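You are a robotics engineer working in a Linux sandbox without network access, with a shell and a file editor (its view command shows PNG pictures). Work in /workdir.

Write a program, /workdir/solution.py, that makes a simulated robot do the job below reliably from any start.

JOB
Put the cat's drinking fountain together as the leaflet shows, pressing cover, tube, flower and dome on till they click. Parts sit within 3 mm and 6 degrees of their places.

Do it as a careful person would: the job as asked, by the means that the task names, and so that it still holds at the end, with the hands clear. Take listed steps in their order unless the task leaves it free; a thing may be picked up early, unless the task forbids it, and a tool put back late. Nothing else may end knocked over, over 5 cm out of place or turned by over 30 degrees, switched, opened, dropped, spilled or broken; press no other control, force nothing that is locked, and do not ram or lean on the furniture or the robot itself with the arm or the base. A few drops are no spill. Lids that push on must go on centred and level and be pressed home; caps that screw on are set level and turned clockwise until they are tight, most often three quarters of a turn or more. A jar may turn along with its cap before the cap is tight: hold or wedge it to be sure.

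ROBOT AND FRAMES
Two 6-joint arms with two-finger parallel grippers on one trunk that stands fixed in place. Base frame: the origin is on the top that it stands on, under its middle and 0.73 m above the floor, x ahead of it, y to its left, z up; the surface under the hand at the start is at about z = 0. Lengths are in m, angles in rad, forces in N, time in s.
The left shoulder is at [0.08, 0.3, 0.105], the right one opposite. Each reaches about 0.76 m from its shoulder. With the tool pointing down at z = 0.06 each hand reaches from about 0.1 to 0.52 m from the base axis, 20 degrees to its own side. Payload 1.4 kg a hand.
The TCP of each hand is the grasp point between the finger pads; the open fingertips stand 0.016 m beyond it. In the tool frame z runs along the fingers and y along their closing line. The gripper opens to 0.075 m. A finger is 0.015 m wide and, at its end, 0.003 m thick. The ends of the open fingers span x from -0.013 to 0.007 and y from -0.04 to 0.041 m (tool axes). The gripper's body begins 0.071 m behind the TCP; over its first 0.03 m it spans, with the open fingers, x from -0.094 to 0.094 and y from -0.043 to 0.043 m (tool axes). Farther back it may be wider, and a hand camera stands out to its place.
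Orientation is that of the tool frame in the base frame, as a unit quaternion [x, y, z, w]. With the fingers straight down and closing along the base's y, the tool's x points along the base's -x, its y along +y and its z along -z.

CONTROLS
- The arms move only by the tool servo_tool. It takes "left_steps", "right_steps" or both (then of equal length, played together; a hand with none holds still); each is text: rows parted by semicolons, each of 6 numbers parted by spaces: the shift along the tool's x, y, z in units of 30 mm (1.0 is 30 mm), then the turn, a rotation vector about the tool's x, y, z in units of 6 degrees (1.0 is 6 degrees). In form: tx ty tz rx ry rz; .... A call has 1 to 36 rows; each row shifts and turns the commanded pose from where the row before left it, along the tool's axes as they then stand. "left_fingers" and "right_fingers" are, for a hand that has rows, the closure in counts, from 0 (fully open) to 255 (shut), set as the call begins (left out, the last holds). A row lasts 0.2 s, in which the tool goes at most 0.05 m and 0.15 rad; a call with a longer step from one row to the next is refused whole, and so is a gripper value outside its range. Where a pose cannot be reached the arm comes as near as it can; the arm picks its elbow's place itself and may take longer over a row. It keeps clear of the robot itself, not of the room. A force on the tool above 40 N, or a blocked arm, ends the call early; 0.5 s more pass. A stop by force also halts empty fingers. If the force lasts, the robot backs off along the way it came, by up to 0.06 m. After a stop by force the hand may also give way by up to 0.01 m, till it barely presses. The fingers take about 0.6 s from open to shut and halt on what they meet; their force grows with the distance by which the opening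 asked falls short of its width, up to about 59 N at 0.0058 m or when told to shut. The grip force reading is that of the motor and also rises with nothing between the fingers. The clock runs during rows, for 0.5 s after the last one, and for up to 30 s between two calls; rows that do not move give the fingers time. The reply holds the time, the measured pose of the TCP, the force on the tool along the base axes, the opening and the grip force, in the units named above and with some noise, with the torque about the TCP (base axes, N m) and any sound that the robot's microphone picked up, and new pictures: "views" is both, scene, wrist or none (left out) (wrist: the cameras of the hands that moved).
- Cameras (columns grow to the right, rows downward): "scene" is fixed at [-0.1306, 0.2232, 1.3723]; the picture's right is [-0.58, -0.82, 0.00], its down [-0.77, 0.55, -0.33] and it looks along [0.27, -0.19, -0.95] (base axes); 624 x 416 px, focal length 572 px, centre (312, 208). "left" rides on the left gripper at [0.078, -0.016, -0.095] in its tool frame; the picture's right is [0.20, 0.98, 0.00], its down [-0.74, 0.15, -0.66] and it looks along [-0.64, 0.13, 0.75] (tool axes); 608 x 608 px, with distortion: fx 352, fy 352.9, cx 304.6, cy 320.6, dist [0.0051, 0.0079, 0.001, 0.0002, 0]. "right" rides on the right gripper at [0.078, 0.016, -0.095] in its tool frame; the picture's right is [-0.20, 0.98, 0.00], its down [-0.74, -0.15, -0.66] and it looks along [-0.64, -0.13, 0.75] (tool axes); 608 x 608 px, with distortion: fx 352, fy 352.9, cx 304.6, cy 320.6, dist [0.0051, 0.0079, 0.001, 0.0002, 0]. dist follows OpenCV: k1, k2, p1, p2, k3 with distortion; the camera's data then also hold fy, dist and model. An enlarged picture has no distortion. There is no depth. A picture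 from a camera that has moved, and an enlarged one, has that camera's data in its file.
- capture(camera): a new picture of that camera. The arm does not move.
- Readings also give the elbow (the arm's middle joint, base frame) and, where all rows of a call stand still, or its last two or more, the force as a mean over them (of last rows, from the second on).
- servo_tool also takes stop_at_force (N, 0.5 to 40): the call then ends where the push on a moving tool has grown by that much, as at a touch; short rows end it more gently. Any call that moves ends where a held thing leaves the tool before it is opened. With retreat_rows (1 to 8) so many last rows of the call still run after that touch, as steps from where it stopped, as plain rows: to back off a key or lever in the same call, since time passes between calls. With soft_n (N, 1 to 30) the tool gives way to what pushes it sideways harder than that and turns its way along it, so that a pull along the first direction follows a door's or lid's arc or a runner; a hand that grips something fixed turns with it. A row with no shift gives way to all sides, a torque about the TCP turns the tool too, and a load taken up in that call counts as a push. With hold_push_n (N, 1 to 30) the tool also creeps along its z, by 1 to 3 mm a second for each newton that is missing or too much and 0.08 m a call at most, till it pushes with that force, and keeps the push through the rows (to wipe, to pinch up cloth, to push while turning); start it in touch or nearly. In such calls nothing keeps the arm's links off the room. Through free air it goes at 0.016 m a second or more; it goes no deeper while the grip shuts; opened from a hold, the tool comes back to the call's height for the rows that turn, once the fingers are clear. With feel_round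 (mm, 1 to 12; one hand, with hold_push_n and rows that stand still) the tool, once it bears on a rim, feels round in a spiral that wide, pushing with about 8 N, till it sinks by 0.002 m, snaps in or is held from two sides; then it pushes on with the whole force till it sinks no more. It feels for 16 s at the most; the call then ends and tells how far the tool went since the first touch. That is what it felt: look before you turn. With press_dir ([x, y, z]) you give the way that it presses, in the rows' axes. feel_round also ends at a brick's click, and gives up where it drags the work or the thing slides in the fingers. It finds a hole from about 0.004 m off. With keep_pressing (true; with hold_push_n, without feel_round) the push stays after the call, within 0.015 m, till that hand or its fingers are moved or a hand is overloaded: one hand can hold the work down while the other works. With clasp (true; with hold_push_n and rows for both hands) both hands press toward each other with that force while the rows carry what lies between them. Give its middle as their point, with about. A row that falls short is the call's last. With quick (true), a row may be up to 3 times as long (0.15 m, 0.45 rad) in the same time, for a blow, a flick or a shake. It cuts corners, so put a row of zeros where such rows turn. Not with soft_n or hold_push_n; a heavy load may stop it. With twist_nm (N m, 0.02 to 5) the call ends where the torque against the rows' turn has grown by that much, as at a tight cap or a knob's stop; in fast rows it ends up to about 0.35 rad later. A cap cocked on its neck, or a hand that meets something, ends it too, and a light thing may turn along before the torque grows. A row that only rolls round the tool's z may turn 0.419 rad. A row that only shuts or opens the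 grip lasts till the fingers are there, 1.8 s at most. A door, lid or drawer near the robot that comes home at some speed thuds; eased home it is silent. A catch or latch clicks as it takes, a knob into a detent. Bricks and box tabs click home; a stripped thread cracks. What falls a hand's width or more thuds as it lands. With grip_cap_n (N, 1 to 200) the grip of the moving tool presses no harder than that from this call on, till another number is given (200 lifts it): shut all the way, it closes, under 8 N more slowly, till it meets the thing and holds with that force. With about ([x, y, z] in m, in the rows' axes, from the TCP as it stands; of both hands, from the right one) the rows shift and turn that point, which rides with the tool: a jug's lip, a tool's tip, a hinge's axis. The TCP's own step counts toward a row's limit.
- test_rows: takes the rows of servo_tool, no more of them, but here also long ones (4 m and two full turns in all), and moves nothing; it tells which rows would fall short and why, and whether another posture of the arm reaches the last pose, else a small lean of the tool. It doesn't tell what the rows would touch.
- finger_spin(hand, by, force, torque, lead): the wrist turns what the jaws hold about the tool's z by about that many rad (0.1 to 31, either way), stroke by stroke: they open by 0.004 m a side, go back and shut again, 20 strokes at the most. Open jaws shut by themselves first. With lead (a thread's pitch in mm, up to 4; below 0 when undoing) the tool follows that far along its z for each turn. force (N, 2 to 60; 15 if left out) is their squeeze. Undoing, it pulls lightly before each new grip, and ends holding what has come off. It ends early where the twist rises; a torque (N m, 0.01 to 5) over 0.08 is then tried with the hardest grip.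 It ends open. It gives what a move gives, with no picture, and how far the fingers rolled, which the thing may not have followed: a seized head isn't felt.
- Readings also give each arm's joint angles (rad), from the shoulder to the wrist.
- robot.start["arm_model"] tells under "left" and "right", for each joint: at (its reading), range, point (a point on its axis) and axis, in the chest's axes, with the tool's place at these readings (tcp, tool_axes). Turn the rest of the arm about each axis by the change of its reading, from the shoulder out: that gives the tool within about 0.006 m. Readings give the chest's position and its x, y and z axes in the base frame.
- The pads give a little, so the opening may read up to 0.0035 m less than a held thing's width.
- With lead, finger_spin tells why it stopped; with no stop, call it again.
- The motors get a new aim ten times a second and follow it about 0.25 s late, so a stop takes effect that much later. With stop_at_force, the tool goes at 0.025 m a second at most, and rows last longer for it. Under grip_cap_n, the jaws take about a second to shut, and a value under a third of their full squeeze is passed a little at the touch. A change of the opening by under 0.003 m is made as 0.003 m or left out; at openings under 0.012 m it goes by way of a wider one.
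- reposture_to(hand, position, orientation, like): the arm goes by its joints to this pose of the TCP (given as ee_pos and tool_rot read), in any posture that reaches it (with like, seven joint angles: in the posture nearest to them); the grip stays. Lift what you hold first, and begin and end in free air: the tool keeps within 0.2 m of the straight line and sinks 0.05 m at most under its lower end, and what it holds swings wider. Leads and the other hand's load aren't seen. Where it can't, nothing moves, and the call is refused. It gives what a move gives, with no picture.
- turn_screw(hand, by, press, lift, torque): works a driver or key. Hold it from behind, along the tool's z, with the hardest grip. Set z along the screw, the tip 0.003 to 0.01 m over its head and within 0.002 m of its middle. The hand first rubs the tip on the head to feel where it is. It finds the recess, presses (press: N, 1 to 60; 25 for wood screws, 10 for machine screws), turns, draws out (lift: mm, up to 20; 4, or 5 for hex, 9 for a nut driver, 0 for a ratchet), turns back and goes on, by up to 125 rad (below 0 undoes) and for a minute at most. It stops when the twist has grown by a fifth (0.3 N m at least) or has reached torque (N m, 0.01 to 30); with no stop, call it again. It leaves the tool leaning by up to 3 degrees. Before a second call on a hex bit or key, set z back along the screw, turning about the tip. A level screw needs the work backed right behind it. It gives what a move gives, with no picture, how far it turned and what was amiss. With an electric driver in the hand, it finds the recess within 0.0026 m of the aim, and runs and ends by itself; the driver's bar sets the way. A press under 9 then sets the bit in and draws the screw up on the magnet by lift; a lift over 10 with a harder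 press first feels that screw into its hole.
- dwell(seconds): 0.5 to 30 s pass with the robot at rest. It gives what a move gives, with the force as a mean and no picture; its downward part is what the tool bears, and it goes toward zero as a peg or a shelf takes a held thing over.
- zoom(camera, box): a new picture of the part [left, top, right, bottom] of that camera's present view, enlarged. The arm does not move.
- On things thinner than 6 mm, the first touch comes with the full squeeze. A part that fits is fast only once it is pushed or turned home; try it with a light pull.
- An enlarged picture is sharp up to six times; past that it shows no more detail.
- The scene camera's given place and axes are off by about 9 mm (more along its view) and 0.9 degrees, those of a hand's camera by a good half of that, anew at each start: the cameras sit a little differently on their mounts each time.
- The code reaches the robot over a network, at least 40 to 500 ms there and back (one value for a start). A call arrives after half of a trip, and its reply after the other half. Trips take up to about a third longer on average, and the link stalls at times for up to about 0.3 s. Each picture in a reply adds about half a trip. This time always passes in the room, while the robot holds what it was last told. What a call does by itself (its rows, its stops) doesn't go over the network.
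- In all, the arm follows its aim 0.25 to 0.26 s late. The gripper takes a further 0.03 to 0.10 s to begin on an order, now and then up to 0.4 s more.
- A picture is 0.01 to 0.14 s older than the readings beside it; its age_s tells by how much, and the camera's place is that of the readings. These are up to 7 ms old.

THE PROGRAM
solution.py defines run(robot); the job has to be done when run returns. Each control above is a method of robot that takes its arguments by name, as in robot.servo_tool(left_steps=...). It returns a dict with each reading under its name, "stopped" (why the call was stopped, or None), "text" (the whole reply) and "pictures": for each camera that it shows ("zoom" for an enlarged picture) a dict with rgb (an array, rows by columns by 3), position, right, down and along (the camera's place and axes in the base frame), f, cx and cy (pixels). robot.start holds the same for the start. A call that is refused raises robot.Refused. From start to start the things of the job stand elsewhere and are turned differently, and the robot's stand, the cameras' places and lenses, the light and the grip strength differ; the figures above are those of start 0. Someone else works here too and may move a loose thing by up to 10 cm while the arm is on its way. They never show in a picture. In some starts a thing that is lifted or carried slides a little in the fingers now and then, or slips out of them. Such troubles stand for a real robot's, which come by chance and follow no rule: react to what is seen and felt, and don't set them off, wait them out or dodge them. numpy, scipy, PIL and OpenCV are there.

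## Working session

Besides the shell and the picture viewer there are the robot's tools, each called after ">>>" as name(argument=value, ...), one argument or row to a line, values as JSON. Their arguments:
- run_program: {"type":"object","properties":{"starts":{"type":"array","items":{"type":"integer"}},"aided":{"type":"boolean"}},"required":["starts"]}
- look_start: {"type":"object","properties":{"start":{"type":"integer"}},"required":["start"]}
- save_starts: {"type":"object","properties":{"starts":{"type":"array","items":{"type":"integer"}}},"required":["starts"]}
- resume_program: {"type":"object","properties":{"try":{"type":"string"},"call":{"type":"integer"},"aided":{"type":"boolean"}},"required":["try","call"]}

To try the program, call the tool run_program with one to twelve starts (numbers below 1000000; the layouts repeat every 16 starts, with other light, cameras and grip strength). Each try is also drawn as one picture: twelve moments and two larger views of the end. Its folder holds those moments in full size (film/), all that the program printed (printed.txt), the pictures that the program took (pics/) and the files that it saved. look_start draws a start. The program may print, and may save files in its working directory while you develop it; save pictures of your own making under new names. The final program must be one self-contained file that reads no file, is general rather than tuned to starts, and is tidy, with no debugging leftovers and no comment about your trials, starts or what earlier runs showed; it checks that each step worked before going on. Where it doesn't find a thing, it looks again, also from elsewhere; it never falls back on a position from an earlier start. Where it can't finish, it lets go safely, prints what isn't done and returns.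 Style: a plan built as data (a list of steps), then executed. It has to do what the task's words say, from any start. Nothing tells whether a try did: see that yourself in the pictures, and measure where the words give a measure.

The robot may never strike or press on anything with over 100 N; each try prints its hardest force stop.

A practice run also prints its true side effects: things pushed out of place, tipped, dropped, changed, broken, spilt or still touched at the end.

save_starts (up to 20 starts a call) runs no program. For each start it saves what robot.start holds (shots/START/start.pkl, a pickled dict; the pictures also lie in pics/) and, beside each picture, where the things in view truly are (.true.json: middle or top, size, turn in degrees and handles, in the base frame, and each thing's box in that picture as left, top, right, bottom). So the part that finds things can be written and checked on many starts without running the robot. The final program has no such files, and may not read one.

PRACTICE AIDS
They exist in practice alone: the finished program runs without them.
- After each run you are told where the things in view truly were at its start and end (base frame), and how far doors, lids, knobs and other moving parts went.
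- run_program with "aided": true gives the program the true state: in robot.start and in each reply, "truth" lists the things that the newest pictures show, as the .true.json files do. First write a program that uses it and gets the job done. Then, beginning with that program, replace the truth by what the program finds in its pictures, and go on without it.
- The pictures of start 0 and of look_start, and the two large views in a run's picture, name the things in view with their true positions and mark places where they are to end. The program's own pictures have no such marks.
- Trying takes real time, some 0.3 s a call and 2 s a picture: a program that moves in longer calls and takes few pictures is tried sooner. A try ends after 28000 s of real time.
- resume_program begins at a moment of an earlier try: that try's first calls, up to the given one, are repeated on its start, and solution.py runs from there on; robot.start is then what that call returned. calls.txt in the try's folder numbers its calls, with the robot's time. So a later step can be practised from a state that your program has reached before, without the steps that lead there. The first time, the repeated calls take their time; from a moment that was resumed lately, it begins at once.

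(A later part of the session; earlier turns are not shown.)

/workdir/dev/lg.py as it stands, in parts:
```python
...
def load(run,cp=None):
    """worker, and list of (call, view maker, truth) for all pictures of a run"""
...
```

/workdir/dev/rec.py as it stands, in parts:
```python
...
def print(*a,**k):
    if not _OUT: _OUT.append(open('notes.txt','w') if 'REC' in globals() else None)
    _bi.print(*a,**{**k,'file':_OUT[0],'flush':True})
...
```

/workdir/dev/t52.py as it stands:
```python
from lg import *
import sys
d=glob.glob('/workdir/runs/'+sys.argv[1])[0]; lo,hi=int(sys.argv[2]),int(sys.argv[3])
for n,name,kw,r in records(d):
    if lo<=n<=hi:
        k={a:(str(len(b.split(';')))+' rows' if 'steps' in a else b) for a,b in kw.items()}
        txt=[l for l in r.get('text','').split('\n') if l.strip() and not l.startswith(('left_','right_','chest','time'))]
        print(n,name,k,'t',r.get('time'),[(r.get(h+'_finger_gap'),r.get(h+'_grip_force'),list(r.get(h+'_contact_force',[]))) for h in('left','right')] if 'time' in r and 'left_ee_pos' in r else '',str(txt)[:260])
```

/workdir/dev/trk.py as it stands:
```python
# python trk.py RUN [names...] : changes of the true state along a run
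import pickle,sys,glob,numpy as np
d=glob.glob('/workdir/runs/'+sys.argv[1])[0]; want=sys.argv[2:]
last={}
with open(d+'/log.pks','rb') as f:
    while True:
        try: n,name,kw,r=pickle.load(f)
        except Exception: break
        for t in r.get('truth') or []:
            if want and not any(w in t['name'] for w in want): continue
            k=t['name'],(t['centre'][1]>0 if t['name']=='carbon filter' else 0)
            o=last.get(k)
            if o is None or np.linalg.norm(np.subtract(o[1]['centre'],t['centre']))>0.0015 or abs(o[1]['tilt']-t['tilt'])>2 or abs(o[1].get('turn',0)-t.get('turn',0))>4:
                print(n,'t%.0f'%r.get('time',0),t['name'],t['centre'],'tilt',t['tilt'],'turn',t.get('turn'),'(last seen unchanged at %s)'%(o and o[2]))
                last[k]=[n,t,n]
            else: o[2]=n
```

```bash
cd /workdir/dev; python t52.py 039_start116 343 350; python - <<'E'
import pickle,numpy as np
with open('/workdir/runs/039_start116/log.pks','rb') as f:
    while True:
        n,name,kw,r=pickle.load(f)
        if 340<=n<=352:
            print(n,name,r.get('left_ee_pos'),r.get('left_tool_rot'),r.get('right_ee_pos'),r.get('right_tool_rot'),[(t['name'][:8],t['centre'],t['tilt']) for t in r.get('truth',[]) if t['name'] in('cordless pump','foam ring','impeller','fountain basin','riser tube')])
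        if n>352: break
E
ls /workdir/runs/039_start116 | head -30; ls /workdir/runs/039_start116/film
```

```text
343 servo_tool {'left_steps': '5 rows'} t 547.5 [(0.0152, 25.8, [-1.2, 3.1, 0.4]), (0.03, 0.0, [3.6, -0.2, 1.7])] ["left joints allow a turn about the tool's z of: [2.094, -1.92]"]
344 zoom {'camera': 'right', 'box': [216, 238, 337, 359]} t None  ['5.02 times; it has an f, cx and cy of its own']
345 zoom {'camera': 'left', 'box': [203, 182, 382, 361]} t None  ['3.40 times; it has an f, cx and cy of its own']
346 zoom {'camera': 'left', 'box': [200, 187, 382, 369]} t None  ['3.34 times; it has an f, cx and cy of its own']
347 servo_tool {'left_steps': '2 rows'} t 549.7 [(0.0152, 26.2, [2.7, -5.7, 0.7]), (0.03, 0.1, [2.4, -0.4, 2.7])] ["left joints allow a turn about the tool's z of: [2.094, -1.92]"]
348 servo_tool {'left_steps': '4 rows'} t 551.1 [(0.0152, 26.3, [0.2, -0.5, 2.7]), (0.03, 0.0, [1.4, -0.4, 2.4])] ["left joints allow a turn about the tool's z of: [1.571, -1.92]"]
349 servo_tool {'left_steps': '4 rows', 'grip_cap_n': 200, 'left_fingers': 173} t 552.7 [(0.0241, 0.0, [0.5, 0.6, 2.0]), (0.03, 0.1, [1.4, -0.5, 1.9])] ["left joints allow a turn about the tool's z of: [1.571, -1.92]"]
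350 servo_tool {'left_steps': '3 rows'} t 553.9 [(0.0241, 0.0, [0.1, 1.1, -2.4]), (0.03, 0.0, [2.2, 0.2, 2.0])] ["left joints allow a turn about the tool's z of: [2.094, -1.92]"]
340 servo_tool [0.2198, -0.0687, 0.0837] [0.508, 0.853, -0.077, 0.09] [0.0953, -0.1244, 0.134] [-0.022, 0.928, 0.328, 0.172] [('cordless', [0.375, -0.015, 0.032], 0), ('impeller', [0.374, -0.015, 0.041], 0), ('riser tu', [0.222, -0.076, 0.058], 0), ('fountain', [0.375, -0.015, 0.047], 0)]
341 zoom None None None None [('cordless', [0.375, -0.015, 0.032], 0), ('impeller', [0.374, -0.015, 0.041], 0), ('riser tu', [0.222, -0.076, 0.058], 0), ('fountain', [0.375, -0.015, 0.047], 0)]
342 zoom None None None None [('cordless', [0.375, -0.015, 0.032], 0), ('impeller', [0.374, -0.015, 0.041], 0), ('riser tu', [0.222, -0.076, 0.058], 0), ('fountain', [0.375, -0.015, 0.047], 0)]
343 servo_tool [0.2197, -0.0682, 0.074] [0.509, 0.854, -0.07, 0.08] [0.0952, -0.1244, 0.1339] [-0.023, 0.929, 0.328, 0.172] [('cordless', [0.375, -0.015, 0.032], 0), ('impeller', [0.374, -0.015, 0.041], 0), ('riser tu', [0.222, -0.075, 0.048], 1), ('fountain', [0.375, -0.015, 0.047], 0)]
344 zoom None None None None [('cordless', [0.375, -0.015, 0.032], 0), ('impeller', [0.374, -0.015, 0.041], 0), ('riser tu', [0.222, -0.075, 0.048], 1), ('fountain', [0.375, -0.015, 0.047], 0)]
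345 zoom None None None None [('cordless', [0.375, -0.015, 0.032], 0), ('impeller', [0.374, -0.015, 0.041], 0), ('riser tu', [0.222, -0.075, 0.048], 1), ('fountain', [0.375, -0.015, 0.047], 0)]
346 zoom None None None None [('cordless', [0.375, -0.015, 0.032], 0), ('impeller', [0.374, -0.015, 0.041], 0), ('riser tu', [0.222, -0.075, 0.048], 1), ('fountain', [0.375, -0.015, 0.047], 0)]
347 servo_tool [0.2185, -0.0685, 0.0647] [0.508, 0.854, -0.072, 0.085] [0.0952, -0.1244, 0.1338] [-0.023, 0.929, 0.328, 0.172] [('cordless', [0.375, -0.015, 0.032], 0), ('impeller', [0.374, -0.015, 0.041], 0), ('riser tu', [0.222, -0.075, 0.038], 1), ('fountain', [0.375, -0.015, 0.047], 0)]
348 servo_tool [0.2191, -0.068, 0.0639] [0.508, 0.854, -0.072, 0.085] [0.095, -0.1244, 0.1335] [-0.023, 0.929, 0.328, 0.172] [('cordless', [0.426, -0.022, 0.048], 143), ('impeller', [0.42, -0.023, 0.039], 143), ('riser tu', [0.222, -0.074, 0.038], 0), ('fountain', [0.375, -0.015, 0.047], 0)]
349 servo_tool [0.2189, -0.0679, 0.0637] [0.508, 0.854, -0.072, 0.084] [0.095, -0.1244, 0.1334] [-0.023, 0.929, 0.328, 0.172] [('cordless', [0.426, -0.022, 0.048], 143), ('impeller', [0.42, -0.023, 0.039], 143), ('riser tu', [0.222, -0.074, 0.038], 0), ('fountain', [0.375, -0.015, 0.047], 0)]
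350 servo_tool [0.2197, -0.067, 0.081] [0.508, 0.855, -0.07, 0.081] [0.095, -0.1244, 0.1333] [-0.023, 0.929, 0.328, 0.172] [('cordless', [0.426, -0.022, 0.048], 143), ('impeller', [0.42, -0.023, 0.039], 143), ('riser tu', [0.222, -0.074, 0.038], 0), ('fountain', [0.375, -0.015, 0.047], 0)]
351 test_rows None None None None [('cordless', [0.426, -0.022, 0.048], 143), ('impeller', [0.42, -0.023, 0.039], 143), ('riser tu', [0.222, -0.074, 0.038], 0), ('fountain', [0.375, -0.015, 0.047], 0)]
352 servo_tool [0.2198, -0.0671, 0.0812] [0.508, 0.855, -0.07, 0.081] [0.1189, -0.0984, 0.1451] [0.07, 0.899, 0.356, 0.246] [('cordless', [0.426, -0.022, 0.048], 143), ('impeller', [0.42, -0.023, 0.039], 143), ('riser tu', [0.222, -0.074, 0.038], 0), ('fountain', [0.375, -0.015, 0.047], 0)]
calls.txt
cp_cover.pkl
cp_foam_ring.pkl
cp_impeller.pkl
cp_pump.pkl
cp_survey.pkl
cp_tube.pkl
d001_inspect_pump.jpg
d002_take_pump.jpg
d003_grip_pump.jpg
d004_grip_pump.jpg
d005_compare.jpg
d006_compare.jpg
d007_compare.jpg
d008_compare.jpg
d009_compare.jpg
d010_compare.jpg
d011_compare.jpg
d012_compare.jpg
d013_grip_pump.jpg
d014_compare.jpg
d015_compare.jpg
d016_grip_pump.jpg
d017_compare.jpg
d018_inspect_impeller.jpg
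d019_take_impeller.jpg
d020_grip_impeller.jpg
d021_grip_impeller.jpg
d022_compare.jpg
d023_compare.jpg
00_0s.png
01_25s.png
02_62s.png
03_88s.png
04_161s.png
05_200s.png
06_286s.png
07_360s.png
08_495s.png
09_611s.png
10_796s.png
11_872s.png
```

```bash
cd /workdir/dev; python trk.py 039_start116 foam impeller | tail -12; cd ../runs/039_start116; ls | grep -v "^d[0-9]" ; python - <<'E'
import cv2,glob,numpy as np
fs=sorted(glob.glob('d10[0-3]*'))+sorted(glob.glob('d058*'))+sorted(glob.glob('d061*'))
print(fs)
ims=[cv2.resize(cv2.imread(f),(420,420)) for f in fs[:6]]
cv2.imwrite('/workdir/pics/a.png',np.vstack([np.hstack(ims[:3]),np.hstack(ims[3:6])]))
E
```

```text
238 t362 foam ring [0.374, -0.014, 0.083] tilt 0 turn None (last seen unchanged at 237)
244 t371 foam ring [0.375, -0.013, 0.079] tilt 3 turn None (last seen unchanged at 243)
245 t374 foam ring [0.377, -0.012, 0.079] tilt 4 turn None (last seen unchanged at 244)
246 t376 foam ring [0.375, -0.014, 0.079] tilt 3 turn None (last seen unchanged at 245)
248 t381 foam ring [0.376, -0.012, 0.082] tilt 4 turn None (last seen unchanged at 247)
249 t383 foam ring [0.376, -0.014, 0.08] tilt 4 turn None (last seen unchanged at 248)
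250 t386 foam ring [0.376, -0.013, 0.082] tilt 4 turn None (last seen unchanged at 249)
254 t391 foam ring [0.374, -0.015, 0.049] tilt 1 turn None (last seen unchanged at 253)
258 t394 foam ring [0.374, -0.015, 0.033] tilt 0 turn None (last seen unchanged at 257)
348 t551 impeller [0.42, -0.023, 0.039] tilt 143 turn None (last seen unchanged at 347)
348 t551 impeller cover [0.412, -0.024, 0.029] tilt 143 turn None (last seen unchanged at 347)
417 t0 foam ring [0.42, -0.023, 0.035] tilt 161 turn None (last seen unchanged at 288)
calls.txt
cp_cover.pkl
cp_foam_ring.pkl
cp_impeller.pkl
cp_pump.pkl
cp_survey.pkl
cp_tube.pkl
film
film.png
log.pks
notes.txt
pics
printed.txt
solution.py
['d100_grip_tube.jpg', 'd101_inspect_cover.jpg', 'd102_inspect_basin.jpg', 'd103_grip_tube.jpg', 'd058_compare.jpg', 'd061_inspect_cover.jpg']
```

View /workdir/pics/a.png

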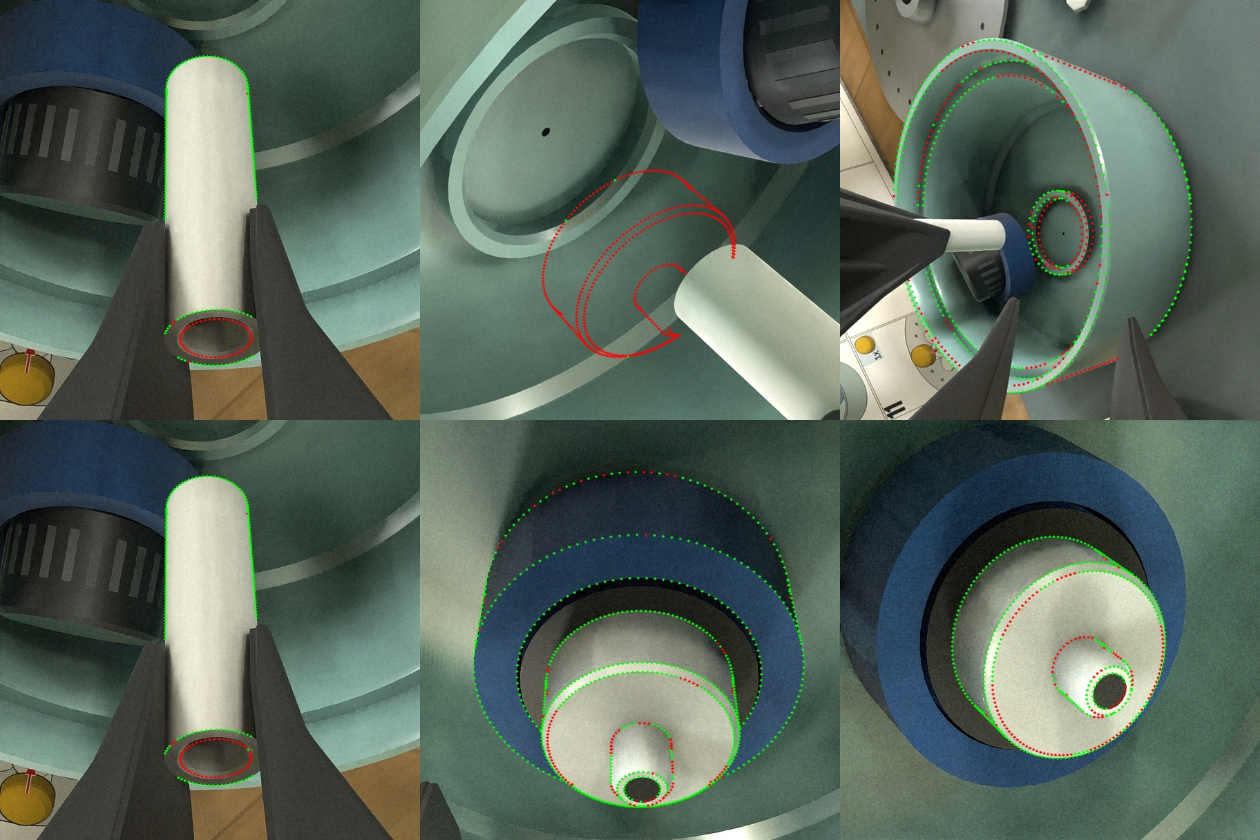

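```bash
cd /workdir/dev; cat > jump.py <<'E'
import pickle,sys,glob,numpy as np
for d in sorted(glob.glob('/workdir/runs/'+sys.argv[1])):
    last={}; hands=[]
    try: f=open(d+'/log.pks','rb')
    except Exception: continue
    tt=0
    while True:
        try: n,name,kw,r=pickle.load(f)
        except Exception: break
        if 'left_ee_pos' in r: hands.append((n,r['left_ee_pos'],r['right_ee_pos'])); tt=r['time']
        for t in r.get('truth') or []:
            k=t['name'],(t['centre'][1]>0 if t['name']=='carbon filter' else 0)
            o=last.get(k)
            if o is not None and t['name']!='carbon filter' and 'tilt' in t:
                mv=np.linalg.norm(np.subtract(o[1]['centre'],t['centre']))
                if mv>0.006 or abs(o[1]['tilt']-t['tilt'])>10:
                    hs=np.array([h[1:] for h in hands if h[0]>=o[0]-1]).reshape(-1,3) if any(h[0]>=o[0]-1 for h in hands) else np.array(hands[-1][1:])
                    dist=np.linalg.norm(hs-o[1]['centre'],axis=1).min()
                    if dist>0.075: print(d[-12:],o[0],n,'t%.0f'%tt,t['name'],o[1]['centre'],o[1]['tilt'],'->',t['centre'],t['tilt'],'hand %.2f'%dist)
            last[k]=(n,t)
    print(d[-12:],'end t%.0f'%tt)
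E
python jump.py '03[5-9]_*' | grep -v " end t" ; ls -d /workdir/runs/03[5-9]* | wc -l
```

```text
/035_start99 76 77 t157 cordless pump [0.075, 0.171, 0.015] 0 -> [0.048, 0.106, 0.015] 0 hand 0.10
/035_start99 159 160 t365 drinking plate [0.4, -0.225, 0.021] 0 -> [0.401, -0.231, 0.021] 0 hand 0.26
/035_start99 161 162 t367 drinking plate [0.401, -0.231, 0.021] 0 -> [0.402, -0.245, 0.021] 0 hand 0.25
/035_start99 161 162 t367 fountain basin [0.42, -0.053, 0.047] 0 -> [0.439, -0.07, 0.047] 0 hand 0.09
/035_start99 162 163 t367 fountain basin [0.439, -0.07, 0.047] 0 -> [0.444, -0.076, 0.047] 0 hand 0.11
/035_start99 163 164 t369 drinking plate [0.401, -0.25, 0.021] 0 -> [0.402, -0.264, 0.021] 0 hand 0.23
/035_start99 163 164 t369 fountain basin [0.444, -0.076, 0.047] 0 -> [0.466, -0.097, 0.047] 0 hand 0.08
/035_start99 163 164 t369 fountain leaflet [0.638, -0.129, 0.133] 0 -> [0.645, -0.132, 0.133] 0 hand 0.28
/035_start99 189 190 t432 cordless pump [0.377, -0.02, 0.037] 1 -> [0.326, -0.146, 0.054] 6 hand 0.15
037_start101 793 794 t1432 cordless pump [0.376, -0.016, 0.031] 0 -> [0.403, 0.1, 0.094] 85 hand 0.17
037_start101 793 794 t1432 impeller [0.377, -0.015, 0.041] 0 -> [0.406, 0.11, 0.094] 90 hand 0.17
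037_start101 793 794 t1432 foam ring [0.377, -0.015, 0.033] 0 -> [0.405, 0.105, 0.094] 85 hand 0.17
037_start101 793 794 t1432 filter dish [0.377, -0.016, 0.072] 0 -> [0.414, 0.138, 0.098] 92 hand 0.16
037_start101 793 794 t1432 drinking plate [0.377, -0.016, 0.09] 0 -> [0.419, 0.155, 0.099] 92 hand 0.16
037_start101 793 794 t1432 impeller cover [0.376, -0.016, 0.055] 0 -> [0.41, 0.122, 0.096] 85 hand 0.17
037_start101 793 794 t1432 riser tube [0.377, -0.016, 0.086] 180 -> [0.418, 0.152, 0.099] 95 hand 0.16
037_start101 793 794 t1432 flower spout [0.376, -0.016, 0.12] 0 -> [0.437, 0.216, 0.022] 180 hand 0.16
037_start101 793 794 t1432 fountain basin [0.377, -0.015, 0.047] 0 -> [0.406, 0.11, 0.099] 90 hand 0.17
037_start101 801 802 t1468 cordless pump [0.403, 0.1, 0.094] 85 -> [0.414, 0.104, 0.093] 84 hand 0.20
037_start101 801 802 t1468 filter dish [0.414, 0.138, 0.098] 92 -> [0.385, 0.129, 0.098] 87 hand 0.22
037_start101 801 802 t1468 drinking plate [0.419, 0.155, 0.099] 92 -> [0.369, 0.141, 0.098] 88 hand 0.21
037_start101 801 802 t1468 impeller cover [0.41, 0.122, 0.096] 85 -> [0.396, 0.119, 0.095] 84 hand 0.22
037_start101 801 802 t1468 riser tube [0.418, 0.152, 0.099] 95 -> [0.372, 0.138, 0.099] 96 hand 0.21
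037_start101 812 813 t1491 cordless pump [0.414, 0.104, 0.093] 84 -> [0.419, 0.109, 0.092] 83 hand 0.21
037_start101 812 813 t1491 impeller [0.406, 0.11, 0.093] 89 -> [0.411, 0.115, 0.093] 87 hand 0.20
037_start101 812 813 t1491 foam ring [0.41, 0.107, 0.092] 84 -> [0.415, 0.112, 0.092] 83 hand 0.21
037_start101 812 813 t1491 filter dish [0.385, 0.129, 0.098] 87 -> [0.389, 0.134, 0.098] 87 hand 0.20
037_start101 812 813 t1491 drinking plate [0.369, 0.141, 0.098] 88 -> [0.374, 0.146, 0.099] 88 hand 0.20
037_start101 812 813 t1491 impeller cover [0.396, 0.119, 0.095] 84 -> [0.401, 0.124, 0.095] 83 hand 0.20
037_start101 812 813 t1491 riser tube [0.372, 0.138, 0.099] 96 -> [0.377, 0.144, 0.099] 97 hand 0.20
037_start101 812 813 t1491 fountain basin [0.407, 0.11, 0.099] 90 -> [0.411, 0.116, 0.099] 90 hand 0.21
037_start101 817 818 t1498 flower dome [0.25, -0.023, 0.043] 0 -> [0.306, 0.149, 0.17] 2 hand 0.23
037_start101 822 823 t1511 cordless pump [0.417, 0.107, 0.092] 83 -> [0.329, 0.107, 0.094] 123 hand 0.13
037_start101 822 823 t1511 impeller [0.409, 0.114, 0.093] 87 -> [0.321, 0.11, 0.088] 123 hand 0.13
037_start101 822 823 t1511 foam ring [0.414, 0.111, 0.092] 83 -> [0.317, 0.111, 0.082] 132 hand 0.13
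037_start101 822 823 t1511 filter dish [0.388, 0.133, 0.098] 87 -> [0.297, 0.119, 0.072] 132 hand 0.15
037_start101 822 823 t1511 drinking plate [0.372, 0.144, 0.099] 88 -> [0.259, 0.132, 0.021] 180 hand 0.16
037_start101 822 823 t1511 impeller cover [0.399, 0.122, 0.095] 83 -> [0.31, 0.114, 0.081] 123 hand 0.14
037_start101 822 823 t1511 riser tube [0.376, 0.142, 0.099] 97 -> [0.286, 0.123, 0.064] 57 hand 0.15
037_start101 822 823 t1511 flower dome [0.306, 0.149, 0.169] 2 -> [0.378, -0.011, 0.155] 0 hand 0.13
037_start101 822 823 t1511 fountain basin [0.41, 0.114, 0.099] 90 -> [0.405, 0.101, 0.099] 90 hand 0.13
038_start101 93 94 t154 cordless pump [0.167, 0.098, 0.045] 0 -> [0.37, -0.016, 0.049] 0 hand 0.23
038_start101 247 248 t422 foam ring [0.178, -0.137, 0.039] 0 -> [0.373, -0.014, 0.087] 1 hand 0.25
038_start101 302 303 t515 riser tube [0.284, 0.163, 0.066] 81 -> [0.368, 0.102, 0.204] 139 hand 0.16
038_start101 381 382 t653 riser tube [0.375, -0.014, 0.1] 0 -> [0.298, 0.178, 0.067] 0 hand 0.15
038_start102 98 99 t176 cordless pump [0.153, -0.022, 0.039] 20 -> [0.375, -0.013, 0.047] 1 hand 0.22
038_start102 372 373 t670 flower dome [0.17, -0.235, 0.038] 0 -> [0.201, -0.052, 0.233] 85 hand 0.27
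038_start103 95 96 t155 cordless pump [0.222, 0.11, 0.044] 0 -> [0.379, -0.012, 0.048] 0 hand 0.20
038_start103 212 213 t373 impeller cover [0.071, -0.084, 0.035] 0 -> [0.373, -0.019, 0.073] 0 hand 0.31
038_start103 267 268 t470 riser tube [0.255, -0.08, 0.072] 82 -> [0.17, -0.025, 0.262] 78 hand 0.24
038_start103 360 361 t633 flower spout [0.157, 0.203, 0.042] 22 -> [0.375, -0.013, 0.133] 1 hand 0.23
038_start104 93 94 t147 cordless pump [0.221, 0.09, 0.043] 0 -> [0.371, -0.015, 0.048] 1 hand 0.19
038_start104 162 163 t265 impeller cover [0.156, 0.065, 0.037] 26 -> [0.373, -0.021, 0.076] 1 hand 0.24
038_start104 197 198 t322 drinking plate [0.4, -0.225, 0.021] 0 -> [0.388, -0.253, 0.021] 0 hand 0.15
038_start104 206 207 t338 foam ring [0.263, -0.242, 0.039] 0 -> [0.376, -0.024, 0.087] 1 hand 0.26
038_start104 314 315 t524 flower spout [0.182, -0.032, 0.044] 0 -> [0.371, -0.014, 0.141] 1 hand 0.22
038_start104 382 383 t660 flower dome [0.326, -0.351, 0.04] 0 -> [0.294, 0.066, 0.272] 92 hand 0.48
038_start107 93 94 t154 cordless pump [0.188, -0.136, 0.045] 0 -> [0.374, 0.038, 0.048] 0 hand 0.25
038_start108 93 94 t141 cordless pump [0.181, 0.049, 0.045] 0 -> [0.372, -0.016, 0.048] 1 hand 0.20
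038_start108 199 200 t326 impeller cover [0.188, -0.026, 0.041] 0 -> [0.37, -0.017, 0.075] 1 hand 0.19
038_start108 335 336 t557 flower spout [0.306, 0.196, 0.044] 0 -> [0.377, -0.011, 0.14] 1 hand 0.25
038_start108 404 405 t672 flower dome [0.093, -0.107, 0.028] 0 -> [0.372, -0.016, 0.152] 1 hand 0.32
/038_start96 98 99 t175 cordless pump [0.153, -0.087, 0.041] 20 -> [0.37, -0.019, 0.049] 0 hand 0.23
/038_start96 145 146 t264 impeller cover [0.191, -0.017, 0.04] 0 -> [0.369, -0.019, 0.077] 0 hand 0.18
/038_start96 224 225 t411 foam ring [0.153, -0.22, 0.037] 13 -> [0.28, -0.128, 0.05] 3 hand 0.15
/038_start96 239 240 t437 flower dome [0.225, -0.16, 0.018] 0 -> [0.219, -0.1, 0.018] 0 hand 0.08
/038_start96 249 250 t456 foam ring [0.282, -0.124, 0.041] 0 -> [0.369, -0.021, 0.088] 1 hand 0.15
/038_start96 398 399 t734 flower spout [0.18, 0.187, 0.045] 0 -> [0.376, -0.014, 0.143] 1 hand 0.31
/038_start97 94 95 t159 cordless pump [0.263, 0.215, 0.045] 0 -> [0.378, -0.012, 0.05] 1 hand 0.26
/038_start97 147 148 t258 impeller cover [0.154, -0.246, 0.037] 23 -> [0.3, 0.174, 0.055] 12 hand 0.22
/038_start97 174 175 t306 impeller cover [0.299, 0.181, 0.042] 0 -> [0.379, -0.014, 0.075] 1 hand 0.22
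/038_start97 235 236 t413 riser tube [0.134, 0.227, 0.055] 104 -> [0.339, 0.007, 0.175] 134 hand 0.34
/038_start97 344 345 t612 flower spout [0.094, 0.081, 0.035] 0 -> [0.373, -0.016, 0.14] 1 hand 0.32
/038_start98 98 99 t173 cordless pump [0.035, 0.126, 0.036] 0 -> [0.372, -0.014, 0.051] 0 hand 0.37
/038_start98 147 148 t264 impeller cover [0.223, -0.016, 0.043] 0 -> [0.374, -0.01, 0.076] 1 hand 0.15
/038_start98 404 405 t733 flower spout [0.122, 0.071, 0.035] 0 -> [0.37, -0.013, 0.138] 1 hand 0.29
/038_start98 466 467 t846 flower dome [0.337, -0.383, 0.041] 0 -> [0.378, -0.014, 0.152] 0 hand 0.39
/038_start99 105 106 t200 cordless pump [0.078, 0.171, 0.039] 0 -> [0.375, -0.016, 0.054] 1 hand 0.31
/038_start99 161 162 t305 impeller cover [0.154, -0.119, 0.041] 23 -> [0.375, -0.018, 0.078] 1 hand 0.24
/038_start99 261 262 t506 foam ring [0.287, -0.072, 0.138] 7 -> [0.438, -0.055, 0.143] 29 hand 0.15
/038_start99 264 265 t514 foam ring [0.439, -0.055, 0.143] 29 -> [0.346, 0.012, 0.143] 26 hand 0.10
/038_start99 272 273 t525 foam ring [0.346, 0.012, 0.143] 26 -> [0.443, -0.092, 0.124] 27 hand 0.12
/038_start99 276 277 t538 foam ring [0.443, -0.092, 0.124] 27 -> [0.436, -0.183, 0.092] 19 hand 0.10
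/038_start99 342 343 t707 riser tube [0.301, -0.347, 0.066] 81 -> [0.322, -0.074, 0.192] 78 hand 0.30
/038_start99 465 466 t979 flower spout [0.232, 0.135, 0.041] 0 -> [0.379, -0.015, 0.14] 0 hand 0.24
039_start112 96 97 t187 cordless pump [0.153, -0.086, 0.042] 19 -> [0.369, -0.014, 0.045] 1 hand 0.23
039_start112 142 143 t271 impeller [0.286, -0.183, 0.044] 1 -> [0.379, -0.016, 0.071] 1 hand 0.20
039_start112 185 186 t356 impeller cover [0.189, -0.017, 0.041] 0 -> [0.375, -0.017, 0.074] 0 hand 0.19
039_start112 260 261 t493 foam ring [0.155, -0.218, 0.038] 14 -> [0.281, -0.121, 0.053] 3 hand 0.16
039_start112 290 291 t553 foam ring [0.276, -0.118, 0.039] 0 -> [0.376, -0.015, 0.087] 1 hand 0.16
039_start112 422 423 t820 flower spout [0.18, 0.188, 0.044] 0 -> [0.223, -0.072, 0.091] 1 hand 0.28
039_start112 499 500 t962 flower spout [0.223, -0.074, 0.095] 2 -> [0.298, 0.179, 0.05] 1 hand 0.26
039_start112 605 606 t1180 filter dish [0.442, 0.268, 0.043] 0 -> [0.375, -0.013, 0.137] 0 hand 0.32
039_start115 99 100 t183 cordless pump [0.076, 0.169, 0.038] 0 -> [0.377, -0.02, 0.049] 0 hand 0.31
039_start115 221 222 t394 impeller cover [0.155, -0.118, 0.04] 24 -> [0.374, -0.018, 0.077] 1 hand 0.24
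039_start115 379 380 t697 flower spout [0.23, 0.136, 0.043] 0 -> [0.222, -0.072, 0.09] 1 hand 0.22
039_start115 435 436 t784 flower spout [0.222, -0.074, 0.093] 1 -> [0.3, 0.18, 0.053] 1 hand 0.26
039_start115 555 556 t1011 filter dish [0.477, 0.226, 0.042] 1 -> [0.375, -0.015, 0.138] 0 hand 0.29
039_start115 916 917 t1648 flower dome [0.169, -0.193, 0.039] 1 -> [0.373, -0.022, 0.147] 1 hand 0.23
039_start116 94 95 t151 cordless pump [0.131, 0.179, 0.035] 0 -> [0.371, -0.014, 0.042] 1 hand 0.31
039_start116 188 189 t286 impeller cover [0.169, -0.045, 0.043] 0 -> [0.372, -0.012, 0.076] 1 hand 0.21
039_start116 235 236 t360 foam ring [0.189, -0.131, 0.041] 0 -> [0.372, -0.015, 0.087] 1 hand 0.22
039_start116 311 312 t495 riser tube [0.271, 0.109, 0.038] 90 -> [0.234, -0.016, 0.146] 93 hand 0.18
039_start116 347 348 t551 cordless pump [0.375, -0.015, 0.032] 0 -> [0.426, -0.022, 0.048] 143 hand 0.17
039_start116 347 348 t551 impeller [0.374, -0.015, 0.041] 0 -> [0.42, -0.023, 0.039] 143 hand 0.17
039_start116 347 348 t551 impeller cover [0.375, -0.015, 0.055] 0 -> [0.412, -0.024, 0.029] 143 hand 0.16
039_start116 374 375 t608 flower spout [0.242, 0.192, 0.043] 0 -> [0.219, -0.07, 0.089] 1 hand 0.26
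039_start116 288 417 t663 foam ring [0.374, -0.015, 0.033] 0 -> [0.42, -0.023, 0.035] 161 hand 0.11
039_start116 418 419 t667 flower spout [0.222, -0.077, 0.095] 0 -> [0.28, -0.14, 0.054] 0 hand 0.09
039_start116 447 448 t721 riser tube [0.222, -0.075, 0.059] 0 -> [0.373, -0.015, 0.107] 0 hand 0.18
039_start116 479 480 t774 riser tube [0.375, -0.013, 0.101] 0 -> [0.28, -0.199, 0.067] 0 hand 0.15
039_start116 518 519 t840 riser tube [0.277, -0.202, 0.06] 1 -> [0.376, -0.018, 0.106] 1 hand 0.22
039_start116 528 529 t852 riser tube [0.374, -0.015, 0.101] 0 -> [0.28, -0.198, 0.066] 0 hand 0.15
039_start119 96 97 t156 cordless pump [0.221, 0.112, 0.043] 0 -> [0.377, -0.013, 0.047] 0 hand 0.20
039_start119 210 211 t366 impeller cover [0.07, -0.081, 0.031] 1 -> [0.377, -0.02, 0.079] 1 hand 0.31
039_start119 454 455 t827 flower spout [0.156, 0.203, 0.04] 22 -> [0.218, -0.073, 0.086] 1 hand 0.24
039_start119 519 520 t930 flower spout [0.222, -0.075, 0.093] 0 -> [0.3, 0.178, 0.05] 1 hand 0.26
039_start119 546 547 t978 riser tube [0.221, -0.075, 0.06] 0 -> [0.371, -0.011, 0.107] 1 hand 0.18
039_start121 96 97 t172 cordless pump [0.136, 0.125, 0.036] 0 -> [0.372, -0.02, 0.05] 0 hand 0.28
039_start121 141 142 t250 impeller [0.242, 0.067, 0.043] 1 -> [0.377, -0.015, 0.072] 1 hand 0.16
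039_start121 186 187 t331 impeller cover [0.222, -0.016, 0.042] 0 -> [0.373, -0.019, 0.074] 0 hand 0.16
039_start121 240 241 t431 foam ring [0.197, -0.135, 0.041] 1 -> [0.374, -0.016, 0.087] 1 hand 0.22
039_start121 401 402 t711 flower spout [0.222, -0.076, 0.096] 0 -> [0.297, 0.177, 0.05] 1 hand 0.11
039_start121 431 432 t763 riser tube [0.222, -0.075, 0.059] 0 -> [0.373, -0.014, 0.106] 0 hand 0.17
039_start121 663 664 t1184 drinking plate [0.399, -0.225, 0.045] 0 -> [0.373, -0.022, 0.135] 0 hand 0.22
039_start122 95 96 t195 cordless pump [0.356, 0.347, 0.046] 1 -> [0.377, -0.011, 0.045] 0 hand 0.36
039_start122 140 141 t281 impeller [0.172, 0.12, 0.044] 1 -> [0.374, -0.013, 0.071] 1 hand 0.25
039_start122 202 203 t400 impeller cover [0.25, -0.055, 0.044] 0 -> [0.374, -0.017, 0.074] 1 hand 0.13
039_start124 94 95 t152 cordless pump [0.181, 0.048, 0.044] 0 -> [0.375, -0.016, 0.048] 0 hand 0.20
039_start124 217 218 t363 impeller cover [0.187, -0.028, 0.042] 0 -> [0.376, -0.018, 0.077] 1 hand 0.19
039_start124 377 378 t642 flower spout [0.305, 0.195, 0.044] 0 -> [0.224, -0.07, 0.089] 1 hand 0.29
039_start124 446 447 t739 flower spout [0.222, -0.075, 0.094] 1 -> [0.298, 0.178, 0.051] 1 hand 0.26
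039_start124 473 474 t785 riser tube [0.222, -0.074, 0.06] 0 -> [0.375, -0.013, 0.108] 1 hand 0.17
039_start124 853 854 t1421 flower dome [0.092, -0.106, 0.028] 0 -> [0.371, -0.022, 0.153] 1 hand 0.32
039_start125 97 98 t163 cordless pump [0.176, -0.085, 0.044] 0 -> [0.373, -0.016, 0.048] 1 hand 0.21
039_start125 209 210 t339 impeller cover [0.109, 0.194, 0.033] 0 -> [0.373, -0.012, 0.078] 0 hand 0.28
039_start125 260 261 t424 foam ring [0.182, -0.169, 0.04] 0 -> [0.371, -0.014, 0.087] 1 hand 0.25
039_start125 372 373 t608 flower spout [0.266, 0.133, 0.044] 0 -> [0.227, -0.072, 0.092] 1 hand 0.24
039_start125 444 445 t708 flower spout [0.222, -0.076, 0.094] 1 -> [0.281, -0.138, 0.055] 1 hand 0.09
039_start125 543 544 t887 filter dish [0.447, 0.218, 0.043] 0 -> [0.38, -0.012, 0.139] 0 hand 0.28
039_start125 763 764 t1246 flower spout [0.279, -0.14, 0.044] 0 -> [0.375, -0.017, 0.139] 0 hand 0.19
039_start125 812 813 t1327 flower dome [0.199, -0.251, 0.039] 1 -> [0.376, -0.018, 0.154] 1 hand 0.32
039_start126 96 97 t170 cordless pump [0.144, -0.173, 0.037] 0 -> [0.369, -0.019, 0.048] 0 hand 0.27
039_start126 135 136 t234 flower spout [0.246, 0.153, 0.022] 0 -> [0.268, 0.106, 0.022] 0 hand 0.11
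039_start126 191 192 t344 impeller cover [0.184, -0.002, 0.041] 0 -> [0.374, -0.02, 0.076] 1 hand 0.19
039_start126 243 244 t438 foam ring [0.141, -0.108, 0.038] 10 -> [0.379, -0.021, 0.089] 2 hand 0.26
039_start126 288 289 t521 riser tube [0.194, -0.053, 0.039] 90 -> [0.225, 0.085, 0.203] 41 hand 0.23
039_start126 444 445 t796 flower spout [0.223, -0.076, 0.094] 0 -> [0.298, 0.18, 0.05] 1 hand 0.27
039_start126 472 473 t853 riser tube [0.222, -0.075, 0.057] 0 -> [0.371, -0.021, 0.109] 1 hand 0.17
039_start126 519 520 t944 filter dish [0.459, 0.188, 0.042] 0 -> [0.378, -0.016, 0.137] 1 hand 0.25
039_start126 835 836 t1505 drinking plate [0.376, -0.014, 0.114] 16 -> [0.376, -0.014, 0.09] 0 hand 0.10
039_start127 96 97 t172 cordless pump [0.154, -0.028, 0.039] 21 -> [0.376, 0.035, 0.051] 0 hand 0.23
039_start127 130 131 t229 flower spout [0.287, 0.236, 0.022] 0 -> [0.311, 0.177, 0.022] 0 hand 0.11
039_start127 136 137 t241 impeller [0.231, 0.161, 0.044] 3 -> [0.378, 0.04, 0.071] 2 hand 0.20
039_start127 235 236 t415 foam ring [0.097, 0.145, 0.032] 0 -> [0.377, 0.039, 0.088] 1 hand 0.31
039_start127 294 295 t516 riser tube [0.126, -0.118, 0.033] 90 -> [0.256, 0.062, 0.172] 135 hand 0.27
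039_start127 420 421 t742 flower spout [0.222, -0.025, 0.093] 1 -> [0.3, 0.178, 0.056] 0 hand 0.22
039_start127 509 510 t901 filter dish [0.471, 0.294, 0.044] 0 -> [0.377, 0.039, 0.138] 0 hand 0.29
28
```

```bash
cd /workdir; awk '/STEP foam ring/{f=1} f' runs/039_start122/notes.txt | cut -c1-210 | sed -n 4,75p; python dev/trk.py 039_start122 tube flower | cut -c1-120 | tail -22
```

```text
#284 t555 inspect tube sup 0.87 n228 err[-0.6  1.5  1.7] tilt 89.6/90 pic 56
#289 t568 take tube sup 0.85 n214 err[1.4 2.1 1.3] tilt 89.7/90 pic 57 [ 2.1  0.5 -0.4  0.1 -0.  -0.1]
#292 t576 reached [ 0.4 -0.5 -0.  -0.1  0.  -0. ]
#293 t579 gap 0.015
#295 t581 grip tube sup 0.71 n127 err[1.4 3.1 1.1] tilt 90.3/90 pic 58 [-2.3 -0.4 -0.9  0.  -0.6  0.3]
#295 t581 meeting [0.76, 0.11, 1.37, 1.03, 1.16, -0.73] [0.36, -0.12, 1.72, 0.88, 0.56, -0.9] 3.601
#300 t596 grip tube sup 0.72 n127 err[ 0.3 -2.9 -0.4] tilt 128.3/52 pic 59 [ 0.7 -0.3 -0.2 -0.   0.2 -0. ]
#305 t608 take tube sup 0.72 n182 err[0.8 0.5 0.5] tilt 127.8/52 pic 60 [ 1.5  3.5  0.7 -0.5  0.  -0.1]
#311 t623 reached [ 0.8 -0.   0.2  0.1 -0.1 -0.1]
#312 t626 gap 0.0151
#315 t630 grip tube sup 0.58 n155 err[ 1.  -1.2  0.2] tilt 52.0/52 pic 61 [-0.7  1.2  1.1  0.2  0.3 -0.1]
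#318 t640 grip tube sup 0.69 n139 err[ 1.1 -1.1  1.8] tilt 0.4/0 pic 62 [-0.2 -0.4 -0.4 -0.1 -0.2  0.1]
#323 t650 compare r pic 63 0.86/106 0.55/55 [-1.  11.2 -9.3] [ 1.9  9.  -8.4 -0.8  0.7 -0. ]
#324 t650 compare l pic 64 0.66/152 0.48/33 [-0.4 -0.8 -3.6] [ 0.2 -0.9 -3.7  0.3  0.1  0. ]
#324 t650 measure [-0.6  0.5 -1.9 -0.2  0.3 -0. ] to home [-0.2 -0.2 19.4 -0.1  0.2 -0. ]
#330 t666 compare r pic 65 0.89/116 0.49/55 [-2.5  6.4 -5.6] [ 0.5  5.2 -5.1  1.   0.1  0. ]
#331 t666 compare l pic 66 0.69/135 0.63/49 [ 1.9 -4.9 -9.7] [ 2.1 -4.9 -9.9  0.2  0.1 -0. ]
#331 t666 measure [-0.2  0.4 -0.2  0.4 -0.1  0. ] to home [ 0.1 -1.4 21.2 -0.6 -0.4 -0.1]
#331 t666 miss [ 0.3  0.2 -1.1 -0.4 -0.  -0. ]
#332 t670 entered [-0.9  0.6  8.9  0.9  0.2 -0.1] [-0.6, 2.6, 0.4]
#333 t670 compare r pic 67 0.88/110 0.30/33 [-4.   2.5 -2.5] [-0.6  1.4 -1.6  0.8  0.  -0. ]
#334 t670 compare l pic 68 0.70/139 0.51/17 [ 0.7 -1.7 -4.7] [ 0.8 -1.8 -5.   0.2  0.1  0. ]
#335 t670 grip tube sup 0.70 n139 err[ 0.5 -1.8  0.7] tilt 0.8/1 pic 69 [ 0.   0.   0.3  0.   0.2 -0. ]
#335 t670 measure [0. 0. 0. 0. 0. 0.] to home [-0.9  0.6  8.9  0.9  0.2 -0.1]
#337 t676 set [-0.   1.1 -1.   0.2 -0.1 -0.1] [1.3, -3.7, 5.1]
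#347 t704 doubtful tube sup 0.30 n117 err[-1.2 -4.6 -2.3] tilt 7.2/0 pic
#347 t704 inspect tube sup 0.36 n185 err[ 23.9  -1.2 -24.1] tilt 93.9/0 pic 70
#362 t746 suspect tube sup 0.56 n120 err[ -32.  -289.3  -17.4] tilt 103.2/0 pic
#369 t766 doubtful tube sup 0.20 n233 err[ -22.6 -295.9  -20.3] tilt 101.7/0 pic
#369 t766 inspect tube sup 0.26 n202 err[ -25.7 -306.3  -10.9] tilt 48.6/0 pic 71
#369 t766 suspect tube sup 0.51 n170 err[-48.3 395.6   0.8] tilt 17.4/0 pic
#375 t796 doubtful tube sup 0.05 n191 err[-45.  390.5   8.9] tilt 10.6/0 pic
#375 t796 inspect tube sup 0.46 n169 err[-45.8 392.7 -24.7] tilt 92.2/0 pic 72
tube: the tube does not stand on the peg
#381 t825 inspect cover sup 0.75 n380 err[ 1.3 -1.   0.8] tilt 0.4/0 pic 73
#381 t825 fountain [ 0.5 -2.2  0. ]
#387 t836 doubtful tube sup 0.41 n188 err[-50.3 398.  -30.2] tilt 85.2/0 pic
#387 t836 inspect tube sup 0.41 n188 err[-50.3 398.  -30.2] tilt 85.2/0 pic 74
#399 t867 suspect tube sup 0.59 n239 err[-26.2 424.2 -17.2] tilt 95.2/0 pic
#405 t882 inspect tube sup 0.65 n211 err[-23.8 426.3  -9.5] tilt 90.1/0 pic 75
#410 t897 take tube sup 0.31 n219 err[-23.6 420.2 -11.4] tilt 93.7/0 pic 76 [ 0.2 -6.3 -0.  -0.   3.6  0.3]
tube: the tube is no longer where it was
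#416 t909 inspect cover sup 0.77 n359 err[ 0.6 -0.8  0.9] tilt 0.4/0 pic 77
#416 t909 fountain [-0.1 -2.   0. ]
#422 t917 inspect tube sup 0.55 n223 err[-17.6 420.1   5. ] tilt 90.3/0 pic 78
#427 t930 take tube sup 0.62 n226 err[-16.8 427.3  -7.4] tilt 90.0/0 pic 79 [  0.8   7.3 -12.5  -0.   -0.3  -0.2]
#428 t933 cut ["left hand out of reach, approached as far as the arm can: row 5 (row 5: the arm would meet the robot's body; short by 0.008 m and 0.035 rad)"]
#429 t935 cut ["left hand out of reach, approached as far as the arm can: row 2 (row 2: the arm would meet the robot's body; short by 0.008 m and 0.052 rad)"]
#430 t936 cut ["left hand out of reach, approached as far as the arm can: row 2 (row 2: the arm would meet the robot's body; short by 0.008 m and 0.052 rad)"]
#431 t937 cut ["left hand out of reach, approached as far as the arm can: row 1 (row 1: the arm would meet the robot's body; short by 0.011 m and 0.017 rad)"]
#434 t944 reached [  0.2   8.  -13.7   0.1  -0.    0.1]
#434 t944 gap 0.0321
#436 t948 cut []
tube: the left arm's move ended early (None)
#442 t958 inspect cover sup 0.78 n358 err[ 0.2 -0.5  1. ] tilt 0.4/0 pic 80
#442 t958 fountain [-0.6 -1.6  0. ]
#448 t973 doubtful tube sup 0.31 n225 err[-18.9 420.    4.2] tilt 90.1/0 pic
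#448 t973 inspect tube sup 0.31 n225 err[-18.9 420.    4.2] tilt 90.1/0 pic 81
#460 t1003 suspect tube sup 0.48 n181 err[-47.1 392.4 -24.1] tilt 85.2/0 pic
#466 t1023 doubtful tube sup 0.38 n182 err[-49.  397.2 -29.5] tilt 95.0/0 pic
#466 t1023 inspect tube sup 0.38 n182 err[-49.  397.2 -29.5] tilt 95.0/0 pic 82
#466 t1023 suspect tube sup 0.46 n236 err[244.1 510.1 -27.5] tilt 89.6/0 pic
#472 t1044 doubtful tube sup 0.22 n208 err[243.2 503.8 -29.9] tilt 91.5/0 pic
#472 t1044 inspect tube sup 0.27 n205 err[238.4 503.6 -32.3] tilt 91.5/0 pic 83
#472 t1044 suspect tube sup 0.34 n200 err[-195.1  519.4  -31.5] tilt 80.6/0 pic
#478 t1060 doubtful tube sup 0.10 n188 err[-197.2  511.8  -31.4] tilt 93.6/0 pic
#478 t1060 inspect tube sup 0.29 n234 err[-212.8  508.4  -35.2] tilt 95.8/0 pic 84
#552 t1192 suspect tube sup 0.57 n229 err[-26.9 431.5 -18.4] tilt 89.8/0 pic
#558 t1210 doubtful tube sup 0.29 n222 err[-24.4 433.8 -18. ] tilt 88.1/0 pic
#558 t1210 inspect tube sup 0.37 n210 err[-27.6 436.3 -17.4] tilt 112.8/0 pic 85
#558 t1210 suspect tube sup 0.44 n211 err[-51.2 389.2 -22.3] tilt 88.6/0 pic
#564 t1230 inspect tube sup 0.52 n147 err[-45.9 389.8 -27.2] tilt 89.0/0 pic 86
0 t0 riser tube [0.136, -0.109, 0.008] tilt 90 turn None (last seen unchanged at None)
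0 t0 flower spout [0.183, 0.208, 0.022] tilt 0 turn None (last seen unchanged at None)
0 t0 flower dome [0.165, -0.39, 0.014] tilt 20 turn None (last seen unchanged at None)
294 t581 riser tube [0.137, -0.109, 0.029] tilt 90 turn None (last seen unchanged at 293)
299 t596 riser tube [0.327, 0.015, 0.222] tilt 52 turn None (last seen unchanged at 298)
312 t626 riser tube [0.329, 0.015, 0.222] tilt 52 turn None (last seen unchanged at 311)
317 t640 riser tube [0.218, -0.072, 0.062] tilt 0 turn None (last seen unchanged at 316)
319 t644 riser tube [0.221, -0.075, 0.058] tilt 1 turn None (last seen unchanged at 318)
325 t655 riser tube [0.222, -0.075, 0.056] tilt 1 turn None (last seen unchanged at 324)
327 t661 riser tube [0.222, -0.076, 0.059] tilt 1 turn None (last seen unchanged at 326)
332 t670 riser tube [0.221, -0.075, 0.048] tilt 1 turn None (last seen unchanged at 331)
336 t674 riser tube [0.221, -0.075, 0.038] tilt 1 turn None (last seen unchanged at 335)
```

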